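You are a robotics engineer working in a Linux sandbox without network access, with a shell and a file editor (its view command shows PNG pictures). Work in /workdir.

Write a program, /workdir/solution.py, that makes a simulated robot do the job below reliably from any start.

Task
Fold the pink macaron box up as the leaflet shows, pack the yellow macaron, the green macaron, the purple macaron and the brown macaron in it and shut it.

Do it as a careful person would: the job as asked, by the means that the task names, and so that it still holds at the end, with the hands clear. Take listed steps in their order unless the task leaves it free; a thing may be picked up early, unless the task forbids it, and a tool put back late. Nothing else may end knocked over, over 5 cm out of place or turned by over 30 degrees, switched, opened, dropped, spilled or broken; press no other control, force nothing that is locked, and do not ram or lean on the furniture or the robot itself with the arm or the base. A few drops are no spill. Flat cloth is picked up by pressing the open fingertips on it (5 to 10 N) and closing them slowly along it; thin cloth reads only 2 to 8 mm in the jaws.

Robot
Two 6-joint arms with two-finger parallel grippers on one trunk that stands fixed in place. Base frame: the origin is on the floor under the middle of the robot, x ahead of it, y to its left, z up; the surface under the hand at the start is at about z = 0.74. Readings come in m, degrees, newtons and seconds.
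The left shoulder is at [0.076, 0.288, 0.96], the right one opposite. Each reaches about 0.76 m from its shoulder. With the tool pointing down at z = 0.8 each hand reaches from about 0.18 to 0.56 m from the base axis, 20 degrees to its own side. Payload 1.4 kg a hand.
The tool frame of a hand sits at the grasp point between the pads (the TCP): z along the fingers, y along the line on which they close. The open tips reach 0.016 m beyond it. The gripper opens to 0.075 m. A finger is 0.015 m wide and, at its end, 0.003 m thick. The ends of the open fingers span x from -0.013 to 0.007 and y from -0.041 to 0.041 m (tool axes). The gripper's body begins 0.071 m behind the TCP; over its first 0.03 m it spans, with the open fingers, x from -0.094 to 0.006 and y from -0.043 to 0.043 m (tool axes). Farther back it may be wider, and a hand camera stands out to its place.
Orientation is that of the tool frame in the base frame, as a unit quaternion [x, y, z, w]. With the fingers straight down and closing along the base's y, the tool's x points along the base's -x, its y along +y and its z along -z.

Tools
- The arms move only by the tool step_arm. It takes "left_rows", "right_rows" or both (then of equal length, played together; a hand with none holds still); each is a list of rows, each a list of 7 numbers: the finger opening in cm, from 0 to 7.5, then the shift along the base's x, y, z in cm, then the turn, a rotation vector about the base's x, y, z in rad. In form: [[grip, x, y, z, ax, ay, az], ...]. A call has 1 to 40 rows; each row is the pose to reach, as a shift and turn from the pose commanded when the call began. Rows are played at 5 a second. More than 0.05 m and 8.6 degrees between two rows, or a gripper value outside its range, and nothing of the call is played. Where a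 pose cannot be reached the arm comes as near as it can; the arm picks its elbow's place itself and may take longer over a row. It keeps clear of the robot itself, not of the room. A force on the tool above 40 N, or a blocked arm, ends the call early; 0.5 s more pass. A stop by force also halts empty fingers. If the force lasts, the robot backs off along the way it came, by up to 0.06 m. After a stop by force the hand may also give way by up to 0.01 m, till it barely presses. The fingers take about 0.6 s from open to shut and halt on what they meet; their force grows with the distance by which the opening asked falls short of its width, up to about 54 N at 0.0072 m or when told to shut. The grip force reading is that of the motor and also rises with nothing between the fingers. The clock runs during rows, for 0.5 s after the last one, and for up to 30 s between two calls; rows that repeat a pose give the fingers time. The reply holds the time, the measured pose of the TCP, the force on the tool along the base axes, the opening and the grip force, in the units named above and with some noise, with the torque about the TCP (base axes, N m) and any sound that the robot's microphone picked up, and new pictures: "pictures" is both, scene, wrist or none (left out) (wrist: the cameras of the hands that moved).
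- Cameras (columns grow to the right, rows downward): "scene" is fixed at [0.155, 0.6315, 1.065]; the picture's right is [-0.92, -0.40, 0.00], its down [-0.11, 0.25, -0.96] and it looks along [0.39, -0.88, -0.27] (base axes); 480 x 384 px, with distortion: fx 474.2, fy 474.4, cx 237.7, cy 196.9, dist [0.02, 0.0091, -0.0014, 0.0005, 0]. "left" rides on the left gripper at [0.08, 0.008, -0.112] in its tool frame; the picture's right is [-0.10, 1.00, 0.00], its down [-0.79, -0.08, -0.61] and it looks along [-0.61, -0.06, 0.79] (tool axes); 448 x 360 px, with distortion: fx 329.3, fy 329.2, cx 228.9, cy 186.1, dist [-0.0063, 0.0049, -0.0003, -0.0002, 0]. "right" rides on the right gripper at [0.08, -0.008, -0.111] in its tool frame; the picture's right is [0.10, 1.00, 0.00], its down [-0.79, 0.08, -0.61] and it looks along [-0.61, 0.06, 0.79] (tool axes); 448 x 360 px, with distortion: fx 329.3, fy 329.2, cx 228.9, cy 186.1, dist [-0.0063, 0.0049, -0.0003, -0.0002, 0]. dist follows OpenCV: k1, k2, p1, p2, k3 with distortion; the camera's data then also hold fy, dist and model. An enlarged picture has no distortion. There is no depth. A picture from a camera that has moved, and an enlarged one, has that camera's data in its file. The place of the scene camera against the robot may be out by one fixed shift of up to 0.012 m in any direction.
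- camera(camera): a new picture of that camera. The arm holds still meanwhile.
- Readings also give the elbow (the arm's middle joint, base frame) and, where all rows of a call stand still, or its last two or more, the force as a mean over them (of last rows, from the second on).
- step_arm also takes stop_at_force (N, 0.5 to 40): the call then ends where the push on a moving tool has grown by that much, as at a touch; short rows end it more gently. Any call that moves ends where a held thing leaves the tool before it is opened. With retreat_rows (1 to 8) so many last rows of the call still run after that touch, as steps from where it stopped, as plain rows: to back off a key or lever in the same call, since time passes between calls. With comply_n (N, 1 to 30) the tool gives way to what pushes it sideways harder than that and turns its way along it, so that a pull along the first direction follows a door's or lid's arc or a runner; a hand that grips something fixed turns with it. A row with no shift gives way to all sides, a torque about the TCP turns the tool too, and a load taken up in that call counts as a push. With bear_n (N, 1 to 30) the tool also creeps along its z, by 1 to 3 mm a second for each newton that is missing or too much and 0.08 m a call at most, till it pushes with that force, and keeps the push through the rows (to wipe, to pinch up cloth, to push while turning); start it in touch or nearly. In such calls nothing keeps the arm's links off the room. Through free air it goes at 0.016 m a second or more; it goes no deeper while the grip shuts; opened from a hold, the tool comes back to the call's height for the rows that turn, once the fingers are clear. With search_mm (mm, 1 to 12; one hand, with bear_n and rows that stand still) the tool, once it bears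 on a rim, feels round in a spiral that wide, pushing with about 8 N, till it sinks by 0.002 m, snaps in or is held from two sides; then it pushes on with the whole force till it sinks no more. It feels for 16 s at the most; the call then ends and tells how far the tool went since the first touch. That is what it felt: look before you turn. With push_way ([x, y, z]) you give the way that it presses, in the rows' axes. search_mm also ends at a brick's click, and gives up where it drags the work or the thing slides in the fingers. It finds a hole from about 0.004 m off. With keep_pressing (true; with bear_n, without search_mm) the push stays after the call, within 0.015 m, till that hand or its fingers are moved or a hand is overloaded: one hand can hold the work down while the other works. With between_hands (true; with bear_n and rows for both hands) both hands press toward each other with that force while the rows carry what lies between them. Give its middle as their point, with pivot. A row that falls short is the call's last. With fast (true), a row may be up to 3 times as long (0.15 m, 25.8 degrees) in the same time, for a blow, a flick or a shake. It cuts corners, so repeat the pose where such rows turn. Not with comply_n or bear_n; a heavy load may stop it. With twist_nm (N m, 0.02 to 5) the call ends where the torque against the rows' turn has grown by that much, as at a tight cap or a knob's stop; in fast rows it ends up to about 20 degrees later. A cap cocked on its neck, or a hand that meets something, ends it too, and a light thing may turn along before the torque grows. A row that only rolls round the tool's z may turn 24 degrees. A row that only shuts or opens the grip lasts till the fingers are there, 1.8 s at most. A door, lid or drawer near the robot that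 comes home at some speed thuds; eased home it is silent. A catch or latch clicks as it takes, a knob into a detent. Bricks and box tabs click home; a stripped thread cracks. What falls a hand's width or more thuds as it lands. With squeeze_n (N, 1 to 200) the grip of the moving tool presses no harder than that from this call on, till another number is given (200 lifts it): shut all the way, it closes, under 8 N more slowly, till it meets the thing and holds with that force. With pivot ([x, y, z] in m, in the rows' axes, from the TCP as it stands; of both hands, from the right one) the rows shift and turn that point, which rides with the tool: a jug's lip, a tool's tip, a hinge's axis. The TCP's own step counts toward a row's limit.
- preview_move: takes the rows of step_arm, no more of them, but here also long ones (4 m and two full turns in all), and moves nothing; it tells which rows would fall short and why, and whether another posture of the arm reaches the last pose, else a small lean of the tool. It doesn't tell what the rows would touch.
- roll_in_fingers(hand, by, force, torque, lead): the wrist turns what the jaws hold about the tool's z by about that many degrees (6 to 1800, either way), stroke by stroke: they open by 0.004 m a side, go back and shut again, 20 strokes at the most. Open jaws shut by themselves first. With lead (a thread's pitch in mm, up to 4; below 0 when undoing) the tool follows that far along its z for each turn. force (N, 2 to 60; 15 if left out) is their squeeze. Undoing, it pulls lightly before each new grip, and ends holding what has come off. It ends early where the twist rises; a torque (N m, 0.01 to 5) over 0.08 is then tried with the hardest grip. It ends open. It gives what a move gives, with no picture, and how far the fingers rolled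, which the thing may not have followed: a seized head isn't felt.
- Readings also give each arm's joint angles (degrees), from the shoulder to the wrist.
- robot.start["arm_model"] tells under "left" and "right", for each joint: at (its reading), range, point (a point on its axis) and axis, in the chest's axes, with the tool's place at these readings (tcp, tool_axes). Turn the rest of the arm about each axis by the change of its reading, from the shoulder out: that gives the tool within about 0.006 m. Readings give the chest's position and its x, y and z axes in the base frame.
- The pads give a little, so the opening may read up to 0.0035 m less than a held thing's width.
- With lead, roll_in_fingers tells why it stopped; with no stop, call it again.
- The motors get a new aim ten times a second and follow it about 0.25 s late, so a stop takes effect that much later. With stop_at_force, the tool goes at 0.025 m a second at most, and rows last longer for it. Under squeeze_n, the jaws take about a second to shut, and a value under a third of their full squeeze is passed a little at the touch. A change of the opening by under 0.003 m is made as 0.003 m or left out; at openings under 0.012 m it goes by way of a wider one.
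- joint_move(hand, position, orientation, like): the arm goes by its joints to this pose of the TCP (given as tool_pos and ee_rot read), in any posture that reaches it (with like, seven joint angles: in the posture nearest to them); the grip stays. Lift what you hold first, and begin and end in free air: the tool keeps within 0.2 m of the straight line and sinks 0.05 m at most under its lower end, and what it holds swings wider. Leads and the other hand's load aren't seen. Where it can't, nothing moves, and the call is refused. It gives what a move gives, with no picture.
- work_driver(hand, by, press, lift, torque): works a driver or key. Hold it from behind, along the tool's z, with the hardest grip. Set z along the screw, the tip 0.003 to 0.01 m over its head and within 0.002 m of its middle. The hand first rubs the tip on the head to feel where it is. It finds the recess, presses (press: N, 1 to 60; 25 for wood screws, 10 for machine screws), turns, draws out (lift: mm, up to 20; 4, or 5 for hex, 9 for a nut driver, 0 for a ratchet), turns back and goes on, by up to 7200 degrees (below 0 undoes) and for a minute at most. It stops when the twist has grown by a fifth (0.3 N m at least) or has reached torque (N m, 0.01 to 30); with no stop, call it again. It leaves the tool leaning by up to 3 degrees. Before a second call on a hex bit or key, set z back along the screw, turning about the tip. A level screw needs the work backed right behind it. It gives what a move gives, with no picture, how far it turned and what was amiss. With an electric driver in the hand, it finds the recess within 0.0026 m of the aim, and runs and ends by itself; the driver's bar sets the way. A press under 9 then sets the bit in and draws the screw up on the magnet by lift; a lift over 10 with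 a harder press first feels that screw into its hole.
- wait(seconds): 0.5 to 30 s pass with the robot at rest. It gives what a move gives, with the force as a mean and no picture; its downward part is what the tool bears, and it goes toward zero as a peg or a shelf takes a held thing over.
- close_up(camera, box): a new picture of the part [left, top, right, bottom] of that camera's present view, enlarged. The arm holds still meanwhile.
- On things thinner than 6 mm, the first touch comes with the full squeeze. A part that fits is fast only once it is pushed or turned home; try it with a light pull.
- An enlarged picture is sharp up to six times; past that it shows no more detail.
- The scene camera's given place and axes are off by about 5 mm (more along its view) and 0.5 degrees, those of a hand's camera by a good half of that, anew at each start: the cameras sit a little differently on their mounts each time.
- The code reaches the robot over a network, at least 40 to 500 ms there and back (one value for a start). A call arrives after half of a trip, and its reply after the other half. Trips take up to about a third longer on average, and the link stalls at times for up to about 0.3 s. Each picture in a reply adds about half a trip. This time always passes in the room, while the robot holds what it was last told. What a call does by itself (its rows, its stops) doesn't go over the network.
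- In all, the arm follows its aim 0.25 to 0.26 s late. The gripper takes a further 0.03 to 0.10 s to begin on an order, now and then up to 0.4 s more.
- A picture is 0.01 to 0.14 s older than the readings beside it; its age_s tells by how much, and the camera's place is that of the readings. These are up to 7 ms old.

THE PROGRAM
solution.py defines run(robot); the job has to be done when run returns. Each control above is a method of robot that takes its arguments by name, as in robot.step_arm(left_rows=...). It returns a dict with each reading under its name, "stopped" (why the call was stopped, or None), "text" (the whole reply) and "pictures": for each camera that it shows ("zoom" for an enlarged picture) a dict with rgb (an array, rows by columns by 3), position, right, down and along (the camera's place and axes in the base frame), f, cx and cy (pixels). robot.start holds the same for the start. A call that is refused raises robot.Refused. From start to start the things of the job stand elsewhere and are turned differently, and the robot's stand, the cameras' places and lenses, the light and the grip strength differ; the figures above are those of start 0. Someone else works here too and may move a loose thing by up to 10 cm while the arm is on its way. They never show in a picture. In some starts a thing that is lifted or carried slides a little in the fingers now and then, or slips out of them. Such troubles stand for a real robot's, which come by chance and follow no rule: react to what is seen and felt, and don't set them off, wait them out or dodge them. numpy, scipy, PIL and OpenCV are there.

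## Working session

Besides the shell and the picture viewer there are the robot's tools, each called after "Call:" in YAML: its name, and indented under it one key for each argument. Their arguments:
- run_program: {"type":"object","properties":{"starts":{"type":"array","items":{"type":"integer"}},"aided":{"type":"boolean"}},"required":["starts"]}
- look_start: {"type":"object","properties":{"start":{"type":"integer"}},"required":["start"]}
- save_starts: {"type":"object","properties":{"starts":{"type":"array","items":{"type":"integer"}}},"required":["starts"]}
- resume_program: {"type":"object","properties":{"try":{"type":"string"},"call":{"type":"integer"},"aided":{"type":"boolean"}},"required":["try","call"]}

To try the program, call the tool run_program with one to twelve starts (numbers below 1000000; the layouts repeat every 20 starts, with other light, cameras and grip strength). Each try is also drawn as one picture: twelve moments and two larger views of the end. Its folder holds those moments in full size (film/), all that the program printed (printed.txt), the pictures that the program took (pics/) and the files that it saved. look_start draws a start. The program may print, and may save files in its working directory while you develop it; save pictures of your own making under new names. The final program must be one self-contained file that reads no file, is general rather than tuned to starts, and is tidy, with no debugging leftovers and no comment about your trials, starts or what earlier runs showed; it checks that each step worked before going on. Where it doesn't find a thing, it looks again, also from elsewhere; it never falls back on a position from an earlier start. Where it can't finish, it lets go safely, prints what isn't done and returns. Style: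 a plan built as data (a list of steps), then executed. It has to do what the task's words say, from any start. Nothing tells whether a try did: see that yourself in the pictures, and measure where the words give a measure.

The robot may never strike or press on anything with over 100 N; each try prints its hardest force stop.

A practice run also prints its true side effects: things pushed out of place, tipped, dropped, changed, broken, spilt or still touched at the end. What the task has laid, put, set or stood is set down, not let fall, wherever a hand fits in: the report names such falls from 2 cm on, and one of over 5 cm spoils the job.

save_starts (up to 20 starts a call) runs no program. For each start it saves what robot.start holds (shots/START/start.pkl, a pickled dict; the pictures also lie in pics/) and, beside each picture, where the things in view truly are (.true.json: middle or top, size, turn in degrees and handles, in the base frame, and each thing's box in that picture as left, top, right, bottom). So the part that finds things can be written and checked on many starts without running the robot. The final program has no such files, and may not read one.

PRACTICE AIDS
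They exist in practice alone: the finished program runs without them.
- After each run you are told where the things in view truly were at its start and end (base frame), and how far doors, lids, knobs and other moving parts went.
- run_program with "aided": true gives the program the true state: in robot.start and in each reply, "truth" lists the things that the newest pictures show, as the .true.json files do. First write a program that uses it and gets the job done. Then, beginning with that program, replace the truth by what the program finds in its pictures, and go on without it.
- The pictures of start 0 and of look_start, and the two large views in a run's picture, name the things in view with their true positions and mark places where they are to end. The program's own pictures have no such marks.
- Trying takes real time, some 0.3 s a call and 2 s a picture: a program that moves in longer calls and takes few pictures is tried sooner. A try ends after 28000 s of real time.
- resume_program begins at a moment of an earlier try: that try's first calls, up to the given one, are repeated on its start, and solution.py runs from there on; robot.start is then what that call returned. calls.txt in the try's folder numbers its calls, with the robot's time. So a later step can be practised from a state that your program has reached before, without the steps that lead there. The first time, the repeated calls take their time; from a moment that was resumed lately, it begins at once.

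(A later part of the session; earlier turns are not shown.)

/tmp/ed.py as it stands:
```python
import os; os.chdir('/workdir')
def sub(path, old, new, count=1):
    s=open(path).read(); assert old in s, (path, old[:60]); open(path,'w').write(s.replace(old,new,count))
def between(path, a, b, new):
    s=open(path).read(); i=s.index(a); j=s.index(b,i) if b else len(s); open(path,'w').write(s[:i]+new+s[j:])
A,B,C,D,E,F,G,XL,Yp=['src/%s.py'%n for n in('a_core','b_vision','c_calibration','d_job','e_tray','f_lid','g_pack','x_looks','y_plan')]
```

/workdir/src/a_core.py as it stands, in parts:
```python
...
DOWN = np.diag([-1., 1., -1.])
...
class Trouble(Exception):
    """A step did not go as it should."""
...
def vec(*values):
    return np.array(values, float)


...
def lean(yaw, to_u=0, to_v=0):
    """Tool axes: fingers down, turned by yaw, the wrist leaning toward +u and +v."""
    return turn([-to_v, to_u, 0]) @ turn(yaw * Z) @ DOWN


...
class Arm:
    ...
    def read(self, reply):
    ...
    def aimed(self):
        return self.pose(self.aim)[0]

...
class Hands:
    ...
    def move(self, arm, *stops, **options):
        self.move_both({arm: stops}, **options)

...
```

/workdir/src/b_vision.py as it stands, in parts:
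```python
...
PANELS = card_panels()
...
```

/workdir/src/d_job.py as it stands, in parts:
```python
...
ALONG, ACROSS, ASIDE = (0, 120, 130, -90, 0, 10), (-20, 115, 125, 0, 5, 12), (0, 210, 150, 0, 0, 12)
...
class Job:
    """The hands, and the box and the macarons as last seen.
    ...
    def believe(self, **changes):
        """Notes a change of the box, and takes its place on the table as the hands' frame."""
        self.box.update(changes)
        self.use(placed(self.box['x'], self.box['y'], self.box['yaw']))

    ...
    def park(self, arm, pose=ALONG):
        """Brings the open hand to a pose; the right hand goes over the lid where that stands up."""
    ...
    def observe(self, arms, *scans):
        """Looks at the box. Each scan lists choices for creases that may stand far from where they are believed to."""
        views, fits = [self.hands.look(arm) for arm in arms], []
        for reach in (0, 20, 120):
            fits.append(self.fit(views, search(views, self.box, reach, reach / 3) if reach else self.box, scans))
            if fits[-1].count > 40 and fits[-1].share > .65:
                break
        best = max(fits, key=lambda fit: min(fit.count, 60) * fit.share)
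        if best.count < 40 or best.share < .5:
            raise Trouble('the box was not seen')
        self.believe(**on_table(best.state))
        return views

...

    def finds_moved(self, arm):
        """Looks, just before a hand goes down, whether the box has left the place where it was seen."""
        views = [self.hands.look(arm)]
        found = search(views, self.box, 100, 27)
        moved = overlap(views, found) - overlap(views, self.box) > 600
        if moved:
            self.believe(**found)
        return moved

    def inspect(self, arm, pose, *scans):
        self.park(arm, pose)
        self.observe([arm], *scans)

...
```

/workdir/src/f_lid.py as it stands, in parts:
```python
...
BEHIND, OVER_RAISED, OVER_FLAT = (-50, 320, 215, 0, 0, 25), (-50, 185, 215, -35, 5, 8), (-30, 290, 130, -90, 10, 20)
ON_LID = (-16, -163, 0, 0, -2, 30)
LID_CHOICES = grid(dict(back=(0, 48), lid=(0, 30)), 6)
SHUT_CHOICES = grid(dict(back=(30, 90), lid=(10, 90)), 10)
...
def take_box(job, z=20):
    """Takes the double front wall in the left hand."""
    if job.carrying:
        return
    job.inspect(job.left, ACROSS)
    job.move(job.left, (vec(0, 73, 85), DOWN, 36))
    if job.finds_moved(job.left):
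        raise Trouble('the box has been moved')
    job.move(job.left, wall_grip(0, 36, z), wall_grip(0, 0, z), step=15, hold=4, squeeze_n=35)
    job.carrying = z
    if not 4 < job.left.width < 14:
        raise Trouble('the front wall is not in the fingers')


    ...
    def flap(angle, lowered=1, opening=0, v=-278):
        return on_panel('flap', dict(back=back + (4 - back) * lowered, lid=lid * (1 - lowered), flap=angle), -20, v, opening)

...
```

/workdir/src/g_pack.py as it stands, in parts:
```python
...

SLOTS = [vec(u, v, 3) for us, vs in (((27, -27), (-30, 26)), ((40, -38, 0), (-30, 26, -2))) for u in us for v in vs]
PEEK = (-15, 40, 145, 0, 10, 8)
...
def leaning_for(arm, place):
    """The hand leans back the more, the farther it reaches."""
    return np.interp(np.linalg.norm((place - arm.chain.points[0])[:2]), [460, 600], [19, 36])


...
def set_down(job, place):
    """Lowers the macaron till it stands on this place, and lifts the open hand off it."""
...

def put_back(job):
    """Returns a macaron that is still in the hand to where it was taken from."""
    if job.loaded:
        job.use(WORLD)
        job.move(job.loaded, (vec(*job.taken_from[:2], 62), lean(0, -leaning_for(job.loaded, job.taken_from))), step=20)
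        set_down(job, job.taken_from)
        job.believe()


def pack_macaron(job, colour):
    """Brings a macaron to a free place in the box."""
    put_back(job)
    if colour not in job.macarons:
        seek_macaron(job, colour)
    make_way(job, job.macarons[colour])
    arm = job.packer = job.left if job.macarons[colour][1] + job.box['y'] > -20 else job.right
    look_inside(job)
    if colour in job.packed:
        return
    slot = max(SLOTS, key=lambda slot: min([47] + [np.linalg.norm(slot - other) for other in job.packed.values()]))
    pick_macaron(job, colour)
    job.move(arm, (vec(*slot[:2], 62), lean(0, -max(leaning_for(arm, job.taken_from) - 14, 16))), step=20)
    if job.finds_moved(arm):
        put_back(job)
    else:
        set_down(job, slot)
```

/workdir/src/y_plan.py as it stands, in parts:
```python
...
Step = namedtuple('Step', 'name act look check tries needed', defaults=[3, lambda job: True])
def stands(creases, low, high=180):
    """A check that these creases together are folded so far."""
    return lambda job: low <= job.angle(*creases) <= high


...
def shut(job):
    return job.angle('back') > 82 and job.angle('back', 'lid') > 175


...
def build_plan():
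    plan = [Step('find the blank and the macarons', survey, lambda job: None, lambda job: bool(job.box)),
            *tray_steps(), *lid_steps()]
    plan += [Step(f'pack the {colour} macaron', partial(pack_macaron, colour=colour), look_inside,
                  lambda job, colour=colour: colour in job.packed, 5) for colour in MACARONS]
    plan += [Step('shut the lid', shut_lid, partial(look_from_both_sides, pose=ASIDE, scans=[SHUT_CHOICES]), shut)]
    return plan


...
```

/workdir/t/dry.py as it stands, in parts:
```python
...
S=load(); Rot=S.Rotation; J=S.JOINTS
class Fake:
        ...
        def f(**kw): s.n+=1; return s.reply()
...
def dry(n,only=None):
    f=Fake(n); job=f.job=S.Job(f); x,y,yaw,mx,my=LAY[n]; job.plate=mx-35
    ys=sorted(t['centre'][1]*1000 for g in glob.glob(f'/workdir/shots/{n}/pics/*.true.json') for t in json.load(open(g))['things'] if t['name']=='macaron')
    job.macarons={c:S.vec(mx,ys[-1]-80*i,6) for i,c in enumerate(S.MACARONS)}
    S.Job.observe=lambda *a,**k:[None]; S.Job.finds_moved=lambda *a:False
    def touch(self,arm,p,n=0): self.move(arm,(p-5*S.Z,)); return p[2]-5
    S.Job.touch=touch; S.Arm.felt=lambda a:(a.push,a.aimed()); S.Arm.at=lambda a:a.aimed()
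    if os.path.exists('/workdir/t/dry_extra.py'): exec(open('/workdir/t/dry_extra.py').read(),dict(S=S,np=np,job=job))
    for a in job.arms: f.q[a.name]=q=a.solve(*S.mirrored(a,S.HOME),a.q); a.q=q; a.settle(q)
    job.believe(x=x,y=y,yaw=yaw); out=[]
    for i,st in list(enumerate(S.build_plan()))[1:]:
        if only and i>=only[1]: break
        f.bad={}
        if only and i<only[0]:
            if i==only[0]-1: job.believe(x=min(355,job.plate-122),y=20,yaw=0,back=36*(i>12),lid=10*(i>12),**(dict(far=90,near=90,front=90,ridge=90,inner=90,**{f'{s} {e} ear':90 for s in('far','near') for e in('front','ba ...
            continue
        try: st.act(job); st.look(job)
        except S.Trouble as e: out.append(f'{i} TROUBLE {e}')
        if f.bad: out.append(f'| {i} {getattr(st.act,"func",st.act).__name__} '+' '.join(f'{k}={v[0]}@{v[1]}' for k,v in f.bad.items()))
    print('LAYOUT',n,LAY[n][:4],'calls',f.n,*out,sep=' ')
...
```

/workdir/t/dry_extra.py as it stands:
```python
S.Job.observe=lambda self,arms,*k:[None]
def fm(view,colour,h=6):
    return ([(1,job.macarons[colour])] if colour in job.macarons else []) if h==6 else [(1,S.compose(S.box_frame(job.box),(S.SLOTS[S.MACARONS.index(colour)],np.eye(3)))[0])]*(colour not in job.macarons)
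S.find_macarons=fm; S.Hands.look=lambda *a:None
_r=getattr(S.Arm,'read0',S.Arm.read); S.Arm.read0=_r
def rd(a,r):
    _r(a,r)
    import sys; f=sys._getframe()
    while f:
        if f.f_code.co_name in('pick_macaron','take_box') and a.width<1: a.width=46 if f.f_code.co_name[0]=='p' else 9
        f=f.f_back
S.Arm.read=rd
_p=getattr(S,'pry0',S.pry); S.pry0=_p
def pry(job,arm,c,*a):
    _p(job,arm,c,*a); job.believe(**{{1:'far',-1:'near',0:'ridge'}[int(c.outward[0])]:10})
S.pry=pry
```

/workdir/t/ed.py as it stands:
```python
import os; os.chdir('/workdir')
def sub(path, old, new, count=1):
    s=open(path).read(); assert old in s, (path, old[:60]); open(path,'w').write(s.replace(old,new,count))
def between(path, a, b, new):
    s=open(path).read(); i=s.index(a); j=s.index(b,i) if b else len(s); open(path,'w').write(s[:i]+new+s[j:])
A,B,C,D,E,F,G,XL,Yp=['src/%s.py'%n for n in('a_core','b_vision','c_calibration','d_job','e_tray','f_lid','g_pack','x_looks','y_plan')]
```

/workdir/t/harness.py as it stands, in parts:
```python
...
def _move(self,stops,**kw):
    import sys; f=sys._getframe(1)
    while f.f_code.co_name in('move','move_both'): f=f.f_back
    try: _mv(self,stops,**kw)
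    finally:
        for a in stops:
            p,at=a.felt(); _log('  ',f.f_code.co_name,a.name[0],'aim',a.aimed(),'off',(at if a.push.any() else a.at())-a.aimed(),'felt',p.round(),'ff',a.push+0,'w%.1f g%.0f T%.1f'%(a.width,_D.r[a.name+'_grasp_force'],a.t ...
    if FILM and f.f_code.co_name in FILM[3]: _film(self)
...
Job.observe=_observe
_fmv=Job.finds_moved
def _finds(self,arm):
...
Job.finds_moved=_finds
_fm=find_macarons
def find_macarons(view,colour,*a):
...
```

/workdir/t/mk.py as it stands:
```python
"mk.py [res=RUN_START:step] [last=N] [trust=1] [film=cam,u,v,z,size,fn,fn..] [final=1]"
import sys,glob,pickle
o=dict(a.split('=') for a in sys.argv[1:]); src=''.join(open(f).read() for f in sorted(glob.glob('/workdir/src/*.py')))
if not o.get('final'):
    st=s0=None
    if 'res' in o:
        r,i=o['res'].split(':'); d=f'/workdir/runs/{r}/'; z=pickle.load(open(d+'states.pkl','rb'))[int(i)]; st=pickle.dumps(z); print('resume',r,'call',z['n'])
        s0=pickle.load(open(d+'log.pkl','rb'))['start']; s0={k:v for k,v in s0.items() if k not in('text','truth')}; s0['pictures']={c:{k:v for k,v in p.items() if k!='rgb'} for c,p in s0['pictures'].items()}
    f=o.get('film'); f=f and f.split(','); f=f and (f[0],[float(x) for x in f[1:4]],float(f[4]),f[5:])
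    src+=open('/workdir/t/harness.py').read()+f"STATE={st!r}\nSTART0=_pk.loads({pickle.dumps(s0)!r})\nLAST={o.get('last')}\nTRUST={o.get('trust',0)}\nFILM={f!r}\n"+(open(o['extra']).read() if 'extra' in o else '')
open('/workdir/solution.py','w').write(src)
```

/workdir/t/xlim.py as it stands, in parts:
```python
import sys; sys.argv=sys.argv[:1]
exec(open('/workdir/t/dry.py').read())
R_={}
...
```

View /tmp/g.png

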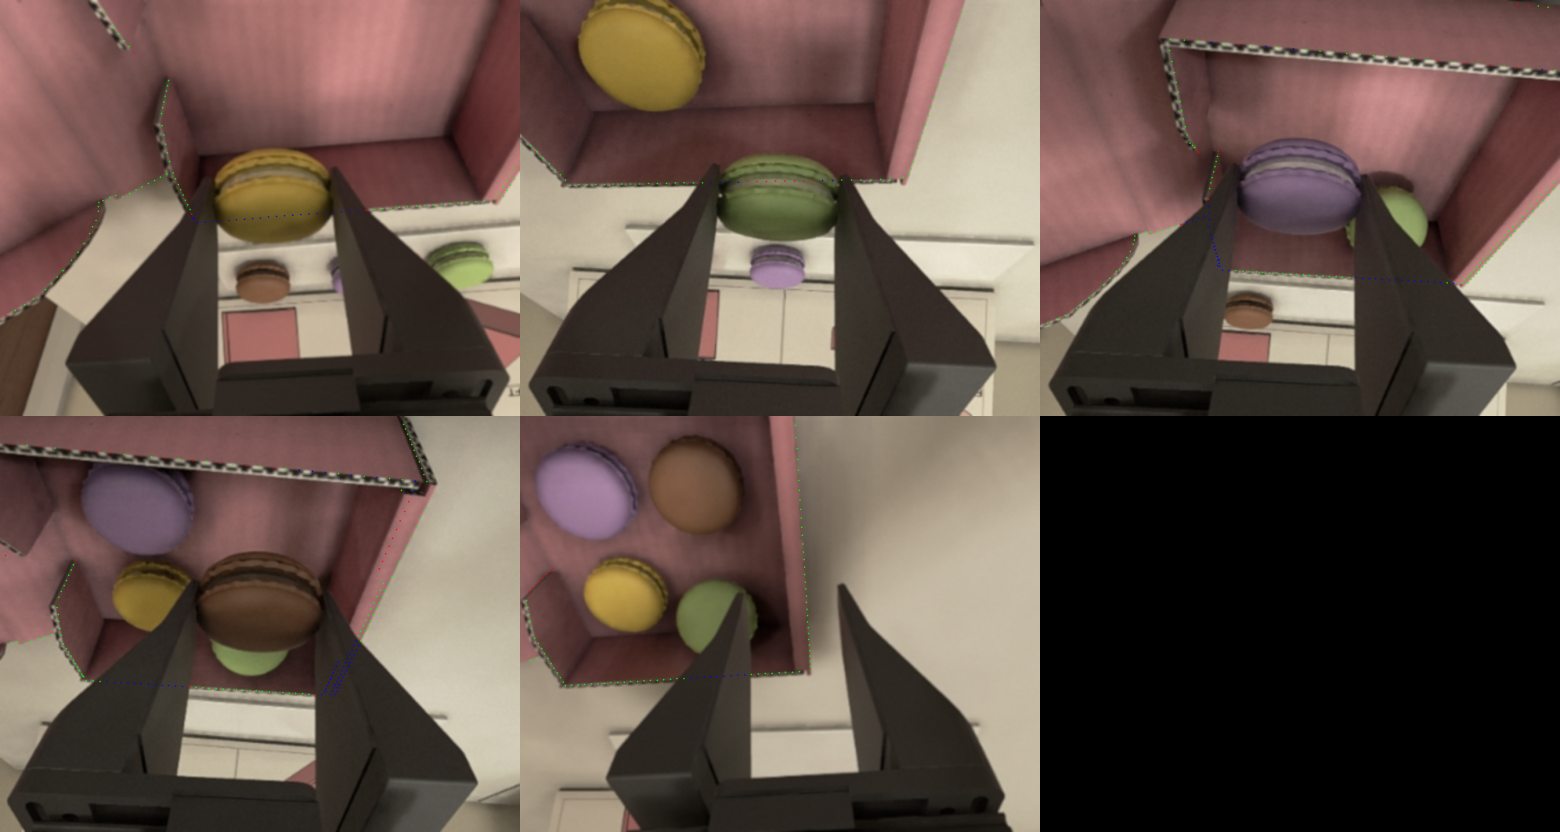

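```bash
cd /workdir; cat > /tmp/e2.py <<'EOF'
exec(open('/workdir/t/ed.py').read())
between(D,"    def finds_moved(","    def inspect(",'''    def hover(self, arm, stop):
        """Brings a hand to a stop over the box, and follows the box if it has been moved meanwhile."""
        for _ in range(4):
            self.move(arm, stop, step=20)
            self.observe([arm])
            if np.linalg.norm(arm.aimed() - stop[0]) < 6:
                return
        raise Trouble('the box does not stay in its place')

''')
sub(D,"if best.count < 40 or","if best.count < 30 or")
sub(F,'''    job.move(job.left, (vec(0, 73, 85), DOWN, 36))
    if job.finds_moved(job.left):
        raise Trouble('the box has been moved')
''','''    job.hover(job.left, (vec(0, 73, 85), DOWN, 36))
''')
between(G,"    job.move(arm, (vec(*slot[:2], 62)",None,'''    job.hover(arm, (vec(*slot[:2], 62), lean(0, -max(leaning_for(arm, job.taken_from) - 14, 16))))
    set_down(job, slot)
''')
sub(G,"(40, -38, 0)","(34, -34, 0)")
sub(G,'''    put_back(job)
    if colour not in job.macarons:''','''    put_back(job)
    job.fixed = [name for name in PANELS if name not in ('back', 'lid')]
    if colour not in job.macarons:''')
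open(F,'a').write('''

def press_lid(job):
    """Presses a lid that is nearly shut down and forward, close to its flap."""
    arm = job.right
    job.park(job.left, ASIDE)
    job.park(arm, OVER_SHUT)
    job.hover(arm, (vec(0, 30, 110), lean(0, 0, -20), 0))
    job.move(arm, *((vec(0, v, z), None, None, force * vec(0, .15, -1)) for v, z, force in ((34, 80, 0), (38, 54, 10), (40, 50, 18))),
             step=3, hold=3)
    job.move(arm, (vec(0, 40, 54),), (vec(0, 40, 110),), step=6)
    job.believe(back=89, lid=91)
''')
sub(F,"ON_LID = (","OVER_SHUT, ON_LID = (0, 40, 150, 0, 0, 20), (")
sub(Yp,'''    plan += [Step('shut the lid', shut_lid, partial(look_from_both_sides, pose=ASIDE, scans=[SHUT_CHOICES]), shut)]
''','''    look_at_lid = partial(look_from_both_sides, pose=ASIDE, scans=[SHUT_CHOICES])
    plan += [Step('shut the lid', shut_lid, look_at_lid, stands(['back', 'lid'], 130, 200), 4),
             Step('press the lid home', press_lid, look_at_lid, shut, 3, lambda job: not shut(job))]
''')
s=open('t/harness.py').read()
i=s.index('_fmv=Job'); j=s.index('_fm=find_macarons'); open('t/harness.py','w').write(s[:i]+s[j:])
sub('t/dry.py',"; S.Job.finds_moved=lambda *a:False","")
sub('t/harness.py',"while f.f_code.co_name in('move','move_both'): f=f.f_back","while f.f_code.co_name in('move','move_both','hover'): f=f.f_back")
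sub('t/dry_extra.py',"('pick_macaron','take_box')","('pick_macaron','take_box','pack_macaron')")
EOF
python3 /tmp/e2.py; cd t; python3 mk.py; python3 dry.py 0 3 4 8 9 12 13 14 15 17 18 19 2>&1 | cut -c1-900
```

```text
LAYOUT 0 (342, -54, 18, 544) calls 414 | 1 fold_side lowl=-4@pry:18 | 2 fold_side lowl=-6@pry:18 | 3 fold_ear lowl=-2@rise:4 | 4 fold_ear lowl=-2@rise:4 | 5 fold_ear lowl=0@rise:4 | 8 crease_ridge links=3@crease_ridge:12 | 12 seat_front cardl=2@steer:2 | 13 raise_back J4r=2@raise_back:10 lowr=-11@raise_back:10 | 16 bend_flap cardr=-2@rise:4 | 18 press_wing elbowr=2@press_wing:7 | 20 raise_back J4r=2@raise_back:10 lowr=-11@raise_back:10 21 TROUBLE the yellow macaron is not where it was 22 TROUBLE the green macaron is not where it was | 22 pack_macaron J4r=3@park:5 23 TROUBLE the purple macaron is not where it was | 23 pack_macaron J4r=3@park:5 24 TROUBLE the brown macaron is not where it was | 24 pack_macaron J4r=3@park:5 | 25 shut_lid J4r=1@shut_lid:18
LAYOUT 3 (322, 75, -23, 538) calls 414 | 1 fold_side lowl=-4@pry:18 | 2 fold_side lowl=-6@pry:18 | 3 fold_ear lowl=-2@rise:4 | 4 fold_ear lowl=-2@rise:4 | 5 fold_ear lowl=0@rise:4 | 8 crease_ridge links=3@crease_ridge:12 | 12 seat_front cardl=3@steer:2 | 13 raise_back J4r=1@raise_back:10 lowr=-11@raise_back:10 | 16 bend_flap cardr=-3@rise:4 | 18 press_wing elbowr=3@press_wing:7 | 20 raise_back J4r=1@raise_back:10 lowr=-11@raise_back:10 21 TROUBLE the yellow macaron is not where it was 22 TROUBLE the green macaron is not where it was 23 TROUBLE the purple macaron is not where it was 24 TROUBLE the brown macaron is not where it was | 24 pack_macaron J4r=1@park:5 | 25 shut_lid J4r=1@shut_lid:18
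LAYOUT 4 (355, 13, -18, 545) calls 414 | 1 fold_side lowl=-4@pry:18 | 2 fold_side lowl=-6@pry:18 | 3 fold_ear lowl=-3@rise:4 | 4 fold_ear lowl=-3@rise:4 | 5 fold_ear lowl=-1@rise:4 | 8 crease_ridge links=4@crease_ridge:12 | 12 seat_front cardl=2@steer:2 | 13 raise_back J4r=2@raise_back:10 lowr=-10@raise_back:10 | 16 bend_flap cardr=-3@rise:4 | 18 press_wing elbowr=2@press_wing:7 | 20 raise_back J4r=2@raise_back:10 lowr=-10@raise_back:10 21 TROUBLE the yellow macaron is not where it was 22 TROUBLE the green macaron is not where it was 23 TROUBLE the purple macaron is not where it was 24 TROUBLE the brown macaron is not where it was | 25 shut_lid J4r=1@shut_lid:19
LAYOUT 8 (381, 69, -34, 595) calls 414 | 1 fold_side lowl=-5@pry:18 | 2 fold_side lowl=-6@pry:18 | 3 fold_ear lowl=-3@rise:4 | 4 fold_ear lowl=-3@rise:4 | 5 fold_ear lowl=-1@rise:4 | 12 seat_front cardl=2@steer:2 | 13 raise_back J4r=3@raise_back:10 lowr=-11@raise_back:10 | 16 bend_flap cardr=-3@rise:4 | 20 raise_back J4r=3@raise_back:10 lowr=-11@raise_back:10 21 TROUBLE the yellow macaron is not where it was 22 TROUBLE the green macaron is not where it was | 22 pack_macaron J4r=2@park:5 23 TROUBLE the purple macaron is not where it was 24 TROUBLE the brown macaron is not where it was | 25 shut_lid J5r=-4@park:5 J4r=2@shut_lid:18
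LAYOUT 9 (317, -60, -1, 495) calls 449 | 1 fold_side lowl=-3@pry:18 | 2 fold_side lowl=-5@pry:18 | 3 fold_ear lowl=-1@rise:4 | 4 fold_ear lowl=-1@rise:4 | 5 fold_ear lowl=1@rise:4 | 6 fold_ear elbowl=4@fold_ear:20 | 8 crease_ridge links=3@crease_ridge:12 | 12 seat_front cardl=2@steer:2 | 13 raise_back J4r=2@raise_back:10 lowr=-11@raise_back:10 | 16 bend_flap cardr=-2@rise:4 | 18 press_wing elbowr=2@press_wing:7 | 20 raise_back J4r=2@raise_back:10 lowr=-11@raise_back:10 21 TROUBLE the yellow macaron is not where it was 22 TROUBLE the green macaron is not where it was | 22 pack_macaron J4r=3@park:5 23 TROUBLE the purple macaron is not where it was | 23 pack_macaron J4r=3@park:5 24 TROUBLE the brown macaron is not where it was | 24 pack_macaron J4r=3@park:5 | 25 shut_lid J4r=1@shut_lid:19
LAYOUT 12 (391, 2, -17, 589) calls 414 | 1 fold_side lowl=-4@pry:18 | 2 fold_side lowl=-7@pry:18 | 3 fold_ear lowl=-3@rise:4 | 4 fold_ear lowl=-3@rise:4 | 5 fold_ear lowl=-1@rise:4 | 8 crease_ridge links=4@crease_ridge:12 | 12 seat_front cardl=2@steer:2 | 13 raise_back J4r=2@raise_back:10 lowr=-10@raise_back:10 | 16 bend_flap cardr=-3@rise:4 | 20 raise_back J4r=2@raise_back:10 lowr=-10@raise_back:10 21 TROUBLE the yellow macaron is not where it was 22 TROUBLE the green macaron is not where it was 23 TROUBLE the purple macaron is not where it was | 23 pack_macaron J4r=2@park:5 24 TROUBLE the brown macaron is not where it was | 24 pack_macaron J4r=2@park:5 | 25 shut_lid J4r=2@shut_lid:18
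LAYOUT 13 (274, 37, -21, 491) calls 449 | 1 fold_side platr=2@drag:8 lowl=-3@pry:18 | 2 fold_side lowl=-6@pry:18 | 3 fold_ear lowl=-3@rise:4 | 4 fold_ear lowl=-3@rise:4 | 5 fold_ear lowl=0@rise:4 | 6 fold_ear elbowl=2@fold_ear:20 | 8 crease_ridge links=2@crease_ridge:12 | 12 seat_front cardl=1@steer:2 | 13 raise_back J4r=1@raise_back:10 lowr=-10@raise_back:10 | 16 bend_flap cardr=-3@rise:4 | 18 press_wing elbowr=3@press_wing:7 | 20 raise_back J4r=1@raise_back:10 lowr=-10@raise_back:10 21 TROUBLE the yellow macaron is not where it was 22 TROUBLE the green macaron is not where it was 23 TROUBLE the purple macaron is not where it was 24 TROUBLE the brown macaron is not where it was | 24 pack_macaron J4r=0@park:5 | 25 shut_lid J4r=1@shut_lid:18
LAYOUT 14 (384, 32, 18, 595) calls 414 | 1 fold_side lowl=-4@pry:18 | 2 fold_side lowl=-6@pry:18 | 3 fold_ear lowl=-2@rise:4 | 4 fold_ear lowl=-2@rise:4 | 5 fold_ear lowl=0@rise:4 | 12 seat_front cardl=2@steer:2 | 13 raise_back J4r=2@raise_back:10 lowr=-11@raise_back:10 | 16 bend_flap cardr=-2@rise:4 | 20 raise_back J4r=2@raise_back:10 lowr=-11@raise_back:10 21 TROUBLE the yellow macaron is not where it was | 21 pack_macaron J4r=3@park:5 22 TROUBLE the green macaron is not where it was | 22 pack_macaron J5r=0@park:5 23 TROUBLE the purple macaron is not where it was | 23 pack_macaron J4r=3@park:5 24 TROUBLE the brown macaron is not where it was | 24 pack_macaron J4r=3@park:5 | 25 shut_lid J4r=1@shut_lid:18
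LAYOUT 15 (303, 136, 5, 481) calls 470 | 1 fold_side lowl=-1@pry:18 | 2 fold_side lowl=-3@pry:18 | 3 fold_ear lowl=1@bear:4 | 4 fold_ear lowl=1@rise:4 | 5 fold_ear lowl=3@rise:4 | 6 fold_ear elbowl=0@fold_ear:20 | 12 seat_front cardl=4@steer:2 | 13 raise_back J4r=0@raise_back:10 lowr=-11@raise_back:10 | 16 bend_flap cardr=-1@rise:4 | 18 press_wing elbowr=2@press_wing:7 | 20 raise_back J4r=0@raise_back:10 lowr=-11@raise_back:10 21 TROUBLE the yellow macaron is not where it was 22 TROUBLE the green macaron is not where it was | 22 pack_macaron J4r=3@park:5 23 TROUBLE the purple macaron is not where it was | 23 pack_macaron J4r=3@park:5 24 TROUBLE the brown macaron is not where it was | 24 pack_macaron J4r=3@park:5 | 25 shut_lid J4r=-1@shut_lid:18
LAYOUT 17 (297, 52, -10, 485) calls 456 | 1 fold_side lowl=-3@pry:18 | 2 fold_side lowl=-6@pry:18 | 3 fold_ear lowl=-3@rise:4 | 4 fold_ear lowl=-2@bear:4 | 5 fold_ear lowl=0@rise:4 | 6 fold_ear elbowl=1@fold_ear:20 | 8 crease_ridge links=2@crease_ridge:12 | 12 seat_front cardl=1@steer:2 | 13 raise_back J4r=1@raise_back:10 lowr=-10@raise_back:10 | 16 bend_flap cardr=-3@rise:4 | 18 press_wing elbowr=2@press_wing:7 | 20 raise_back J4r=1@raise_back:10 lowr=-10@raise_back:10 21 TROUBLE the yellow macaron is not where it was | 21 pack_macaron J4r=3@park:5 22 TROUBLE the green macaron is not where it was | 22 pack_macaron J4r=3@park:5 23 TROUBLE the purple macaron is not where it was | 23 pack_macaron J4r=3@park:5 24 TROUBLE the brown macaron is not where it was | 24 pack_macaron J4r=3@park:5 | 25 shut_lid J4r=1@shut_lid:18
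LAYOUT 18 (273, 40, 2, 487) calls 456 | 1 fold_side lowl=-1@pry:18 | 2 fold_side lowl=-3@pry:18 | 3 fold_ear lowl=0@rise:4 | 4 fold_ear lowl=1@bear:4 | 5 fold_ear lowl=3@rise:4 | 6 fold_ear elbowl=2@fold_ear:20 | 8 crease_ridge links=1@crease_ridge:12 | 12 seat_front cardl=4@steer:2 | 13 raise_back J4r=2@raise_back:10 lowr=-10@raise_back:10 | 16 bend_flap cardr=-3@rise:4 | 18 press_wing elbowr=2@press_wing:7 | 20 raise_back J4r=2@raise_back:10 lowr=-10@raise_back:10 21 TROUBLE the yellow macaron is not where it was 22 TROUBLE the green macaron is not where it was 23 TROUBLE the purple macaron is not where it was 24 TROUBLE the brown macaron is not where it was | 24 pack_macaron J4r=1@park:5 | 25 shut_lid J4r=2@shut_lid:18
LAYOUT 19 (273, 46, -23, 495) calls 449 | 1 fold_side platr=-6@drag:8 lowl=-3@pry:18 | 2 fold_side lowl=-6@pry:18 | 3 fold_ear lowl=-2@rise:4 | 4 fold_ear lowl=-2@rise:4 | 5 fold_ear lowl=0@rise:4 | 6 fold_ear elbowl=3@fold_ear:20 | 8 crease_ridge links=2@crease_ridge:12 | 12 seat_front cardl=1@steer:2 | 13 raise_back J4r=1@raise_back:10 lowr=-10@raise_back:10 | 16 bend_flap cardr=-3@rise:4 | 18 press_wing elbowr=3@press_wing:7 | 20 raise_back J4r=1@raise_back:10 lowr=-10@raise_back:10 21 TROUBLE the yellow macaron is not where it was 22 TROUBLE the green macaron is not where it was 23 TROUBLE the purple macaron is not where it was 24 TROUBLE the brown macaron is not where it was | 24 pack_macaron J4r=1@park:5 | 25 shut_lid J4r=1@shut_lid:18
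```

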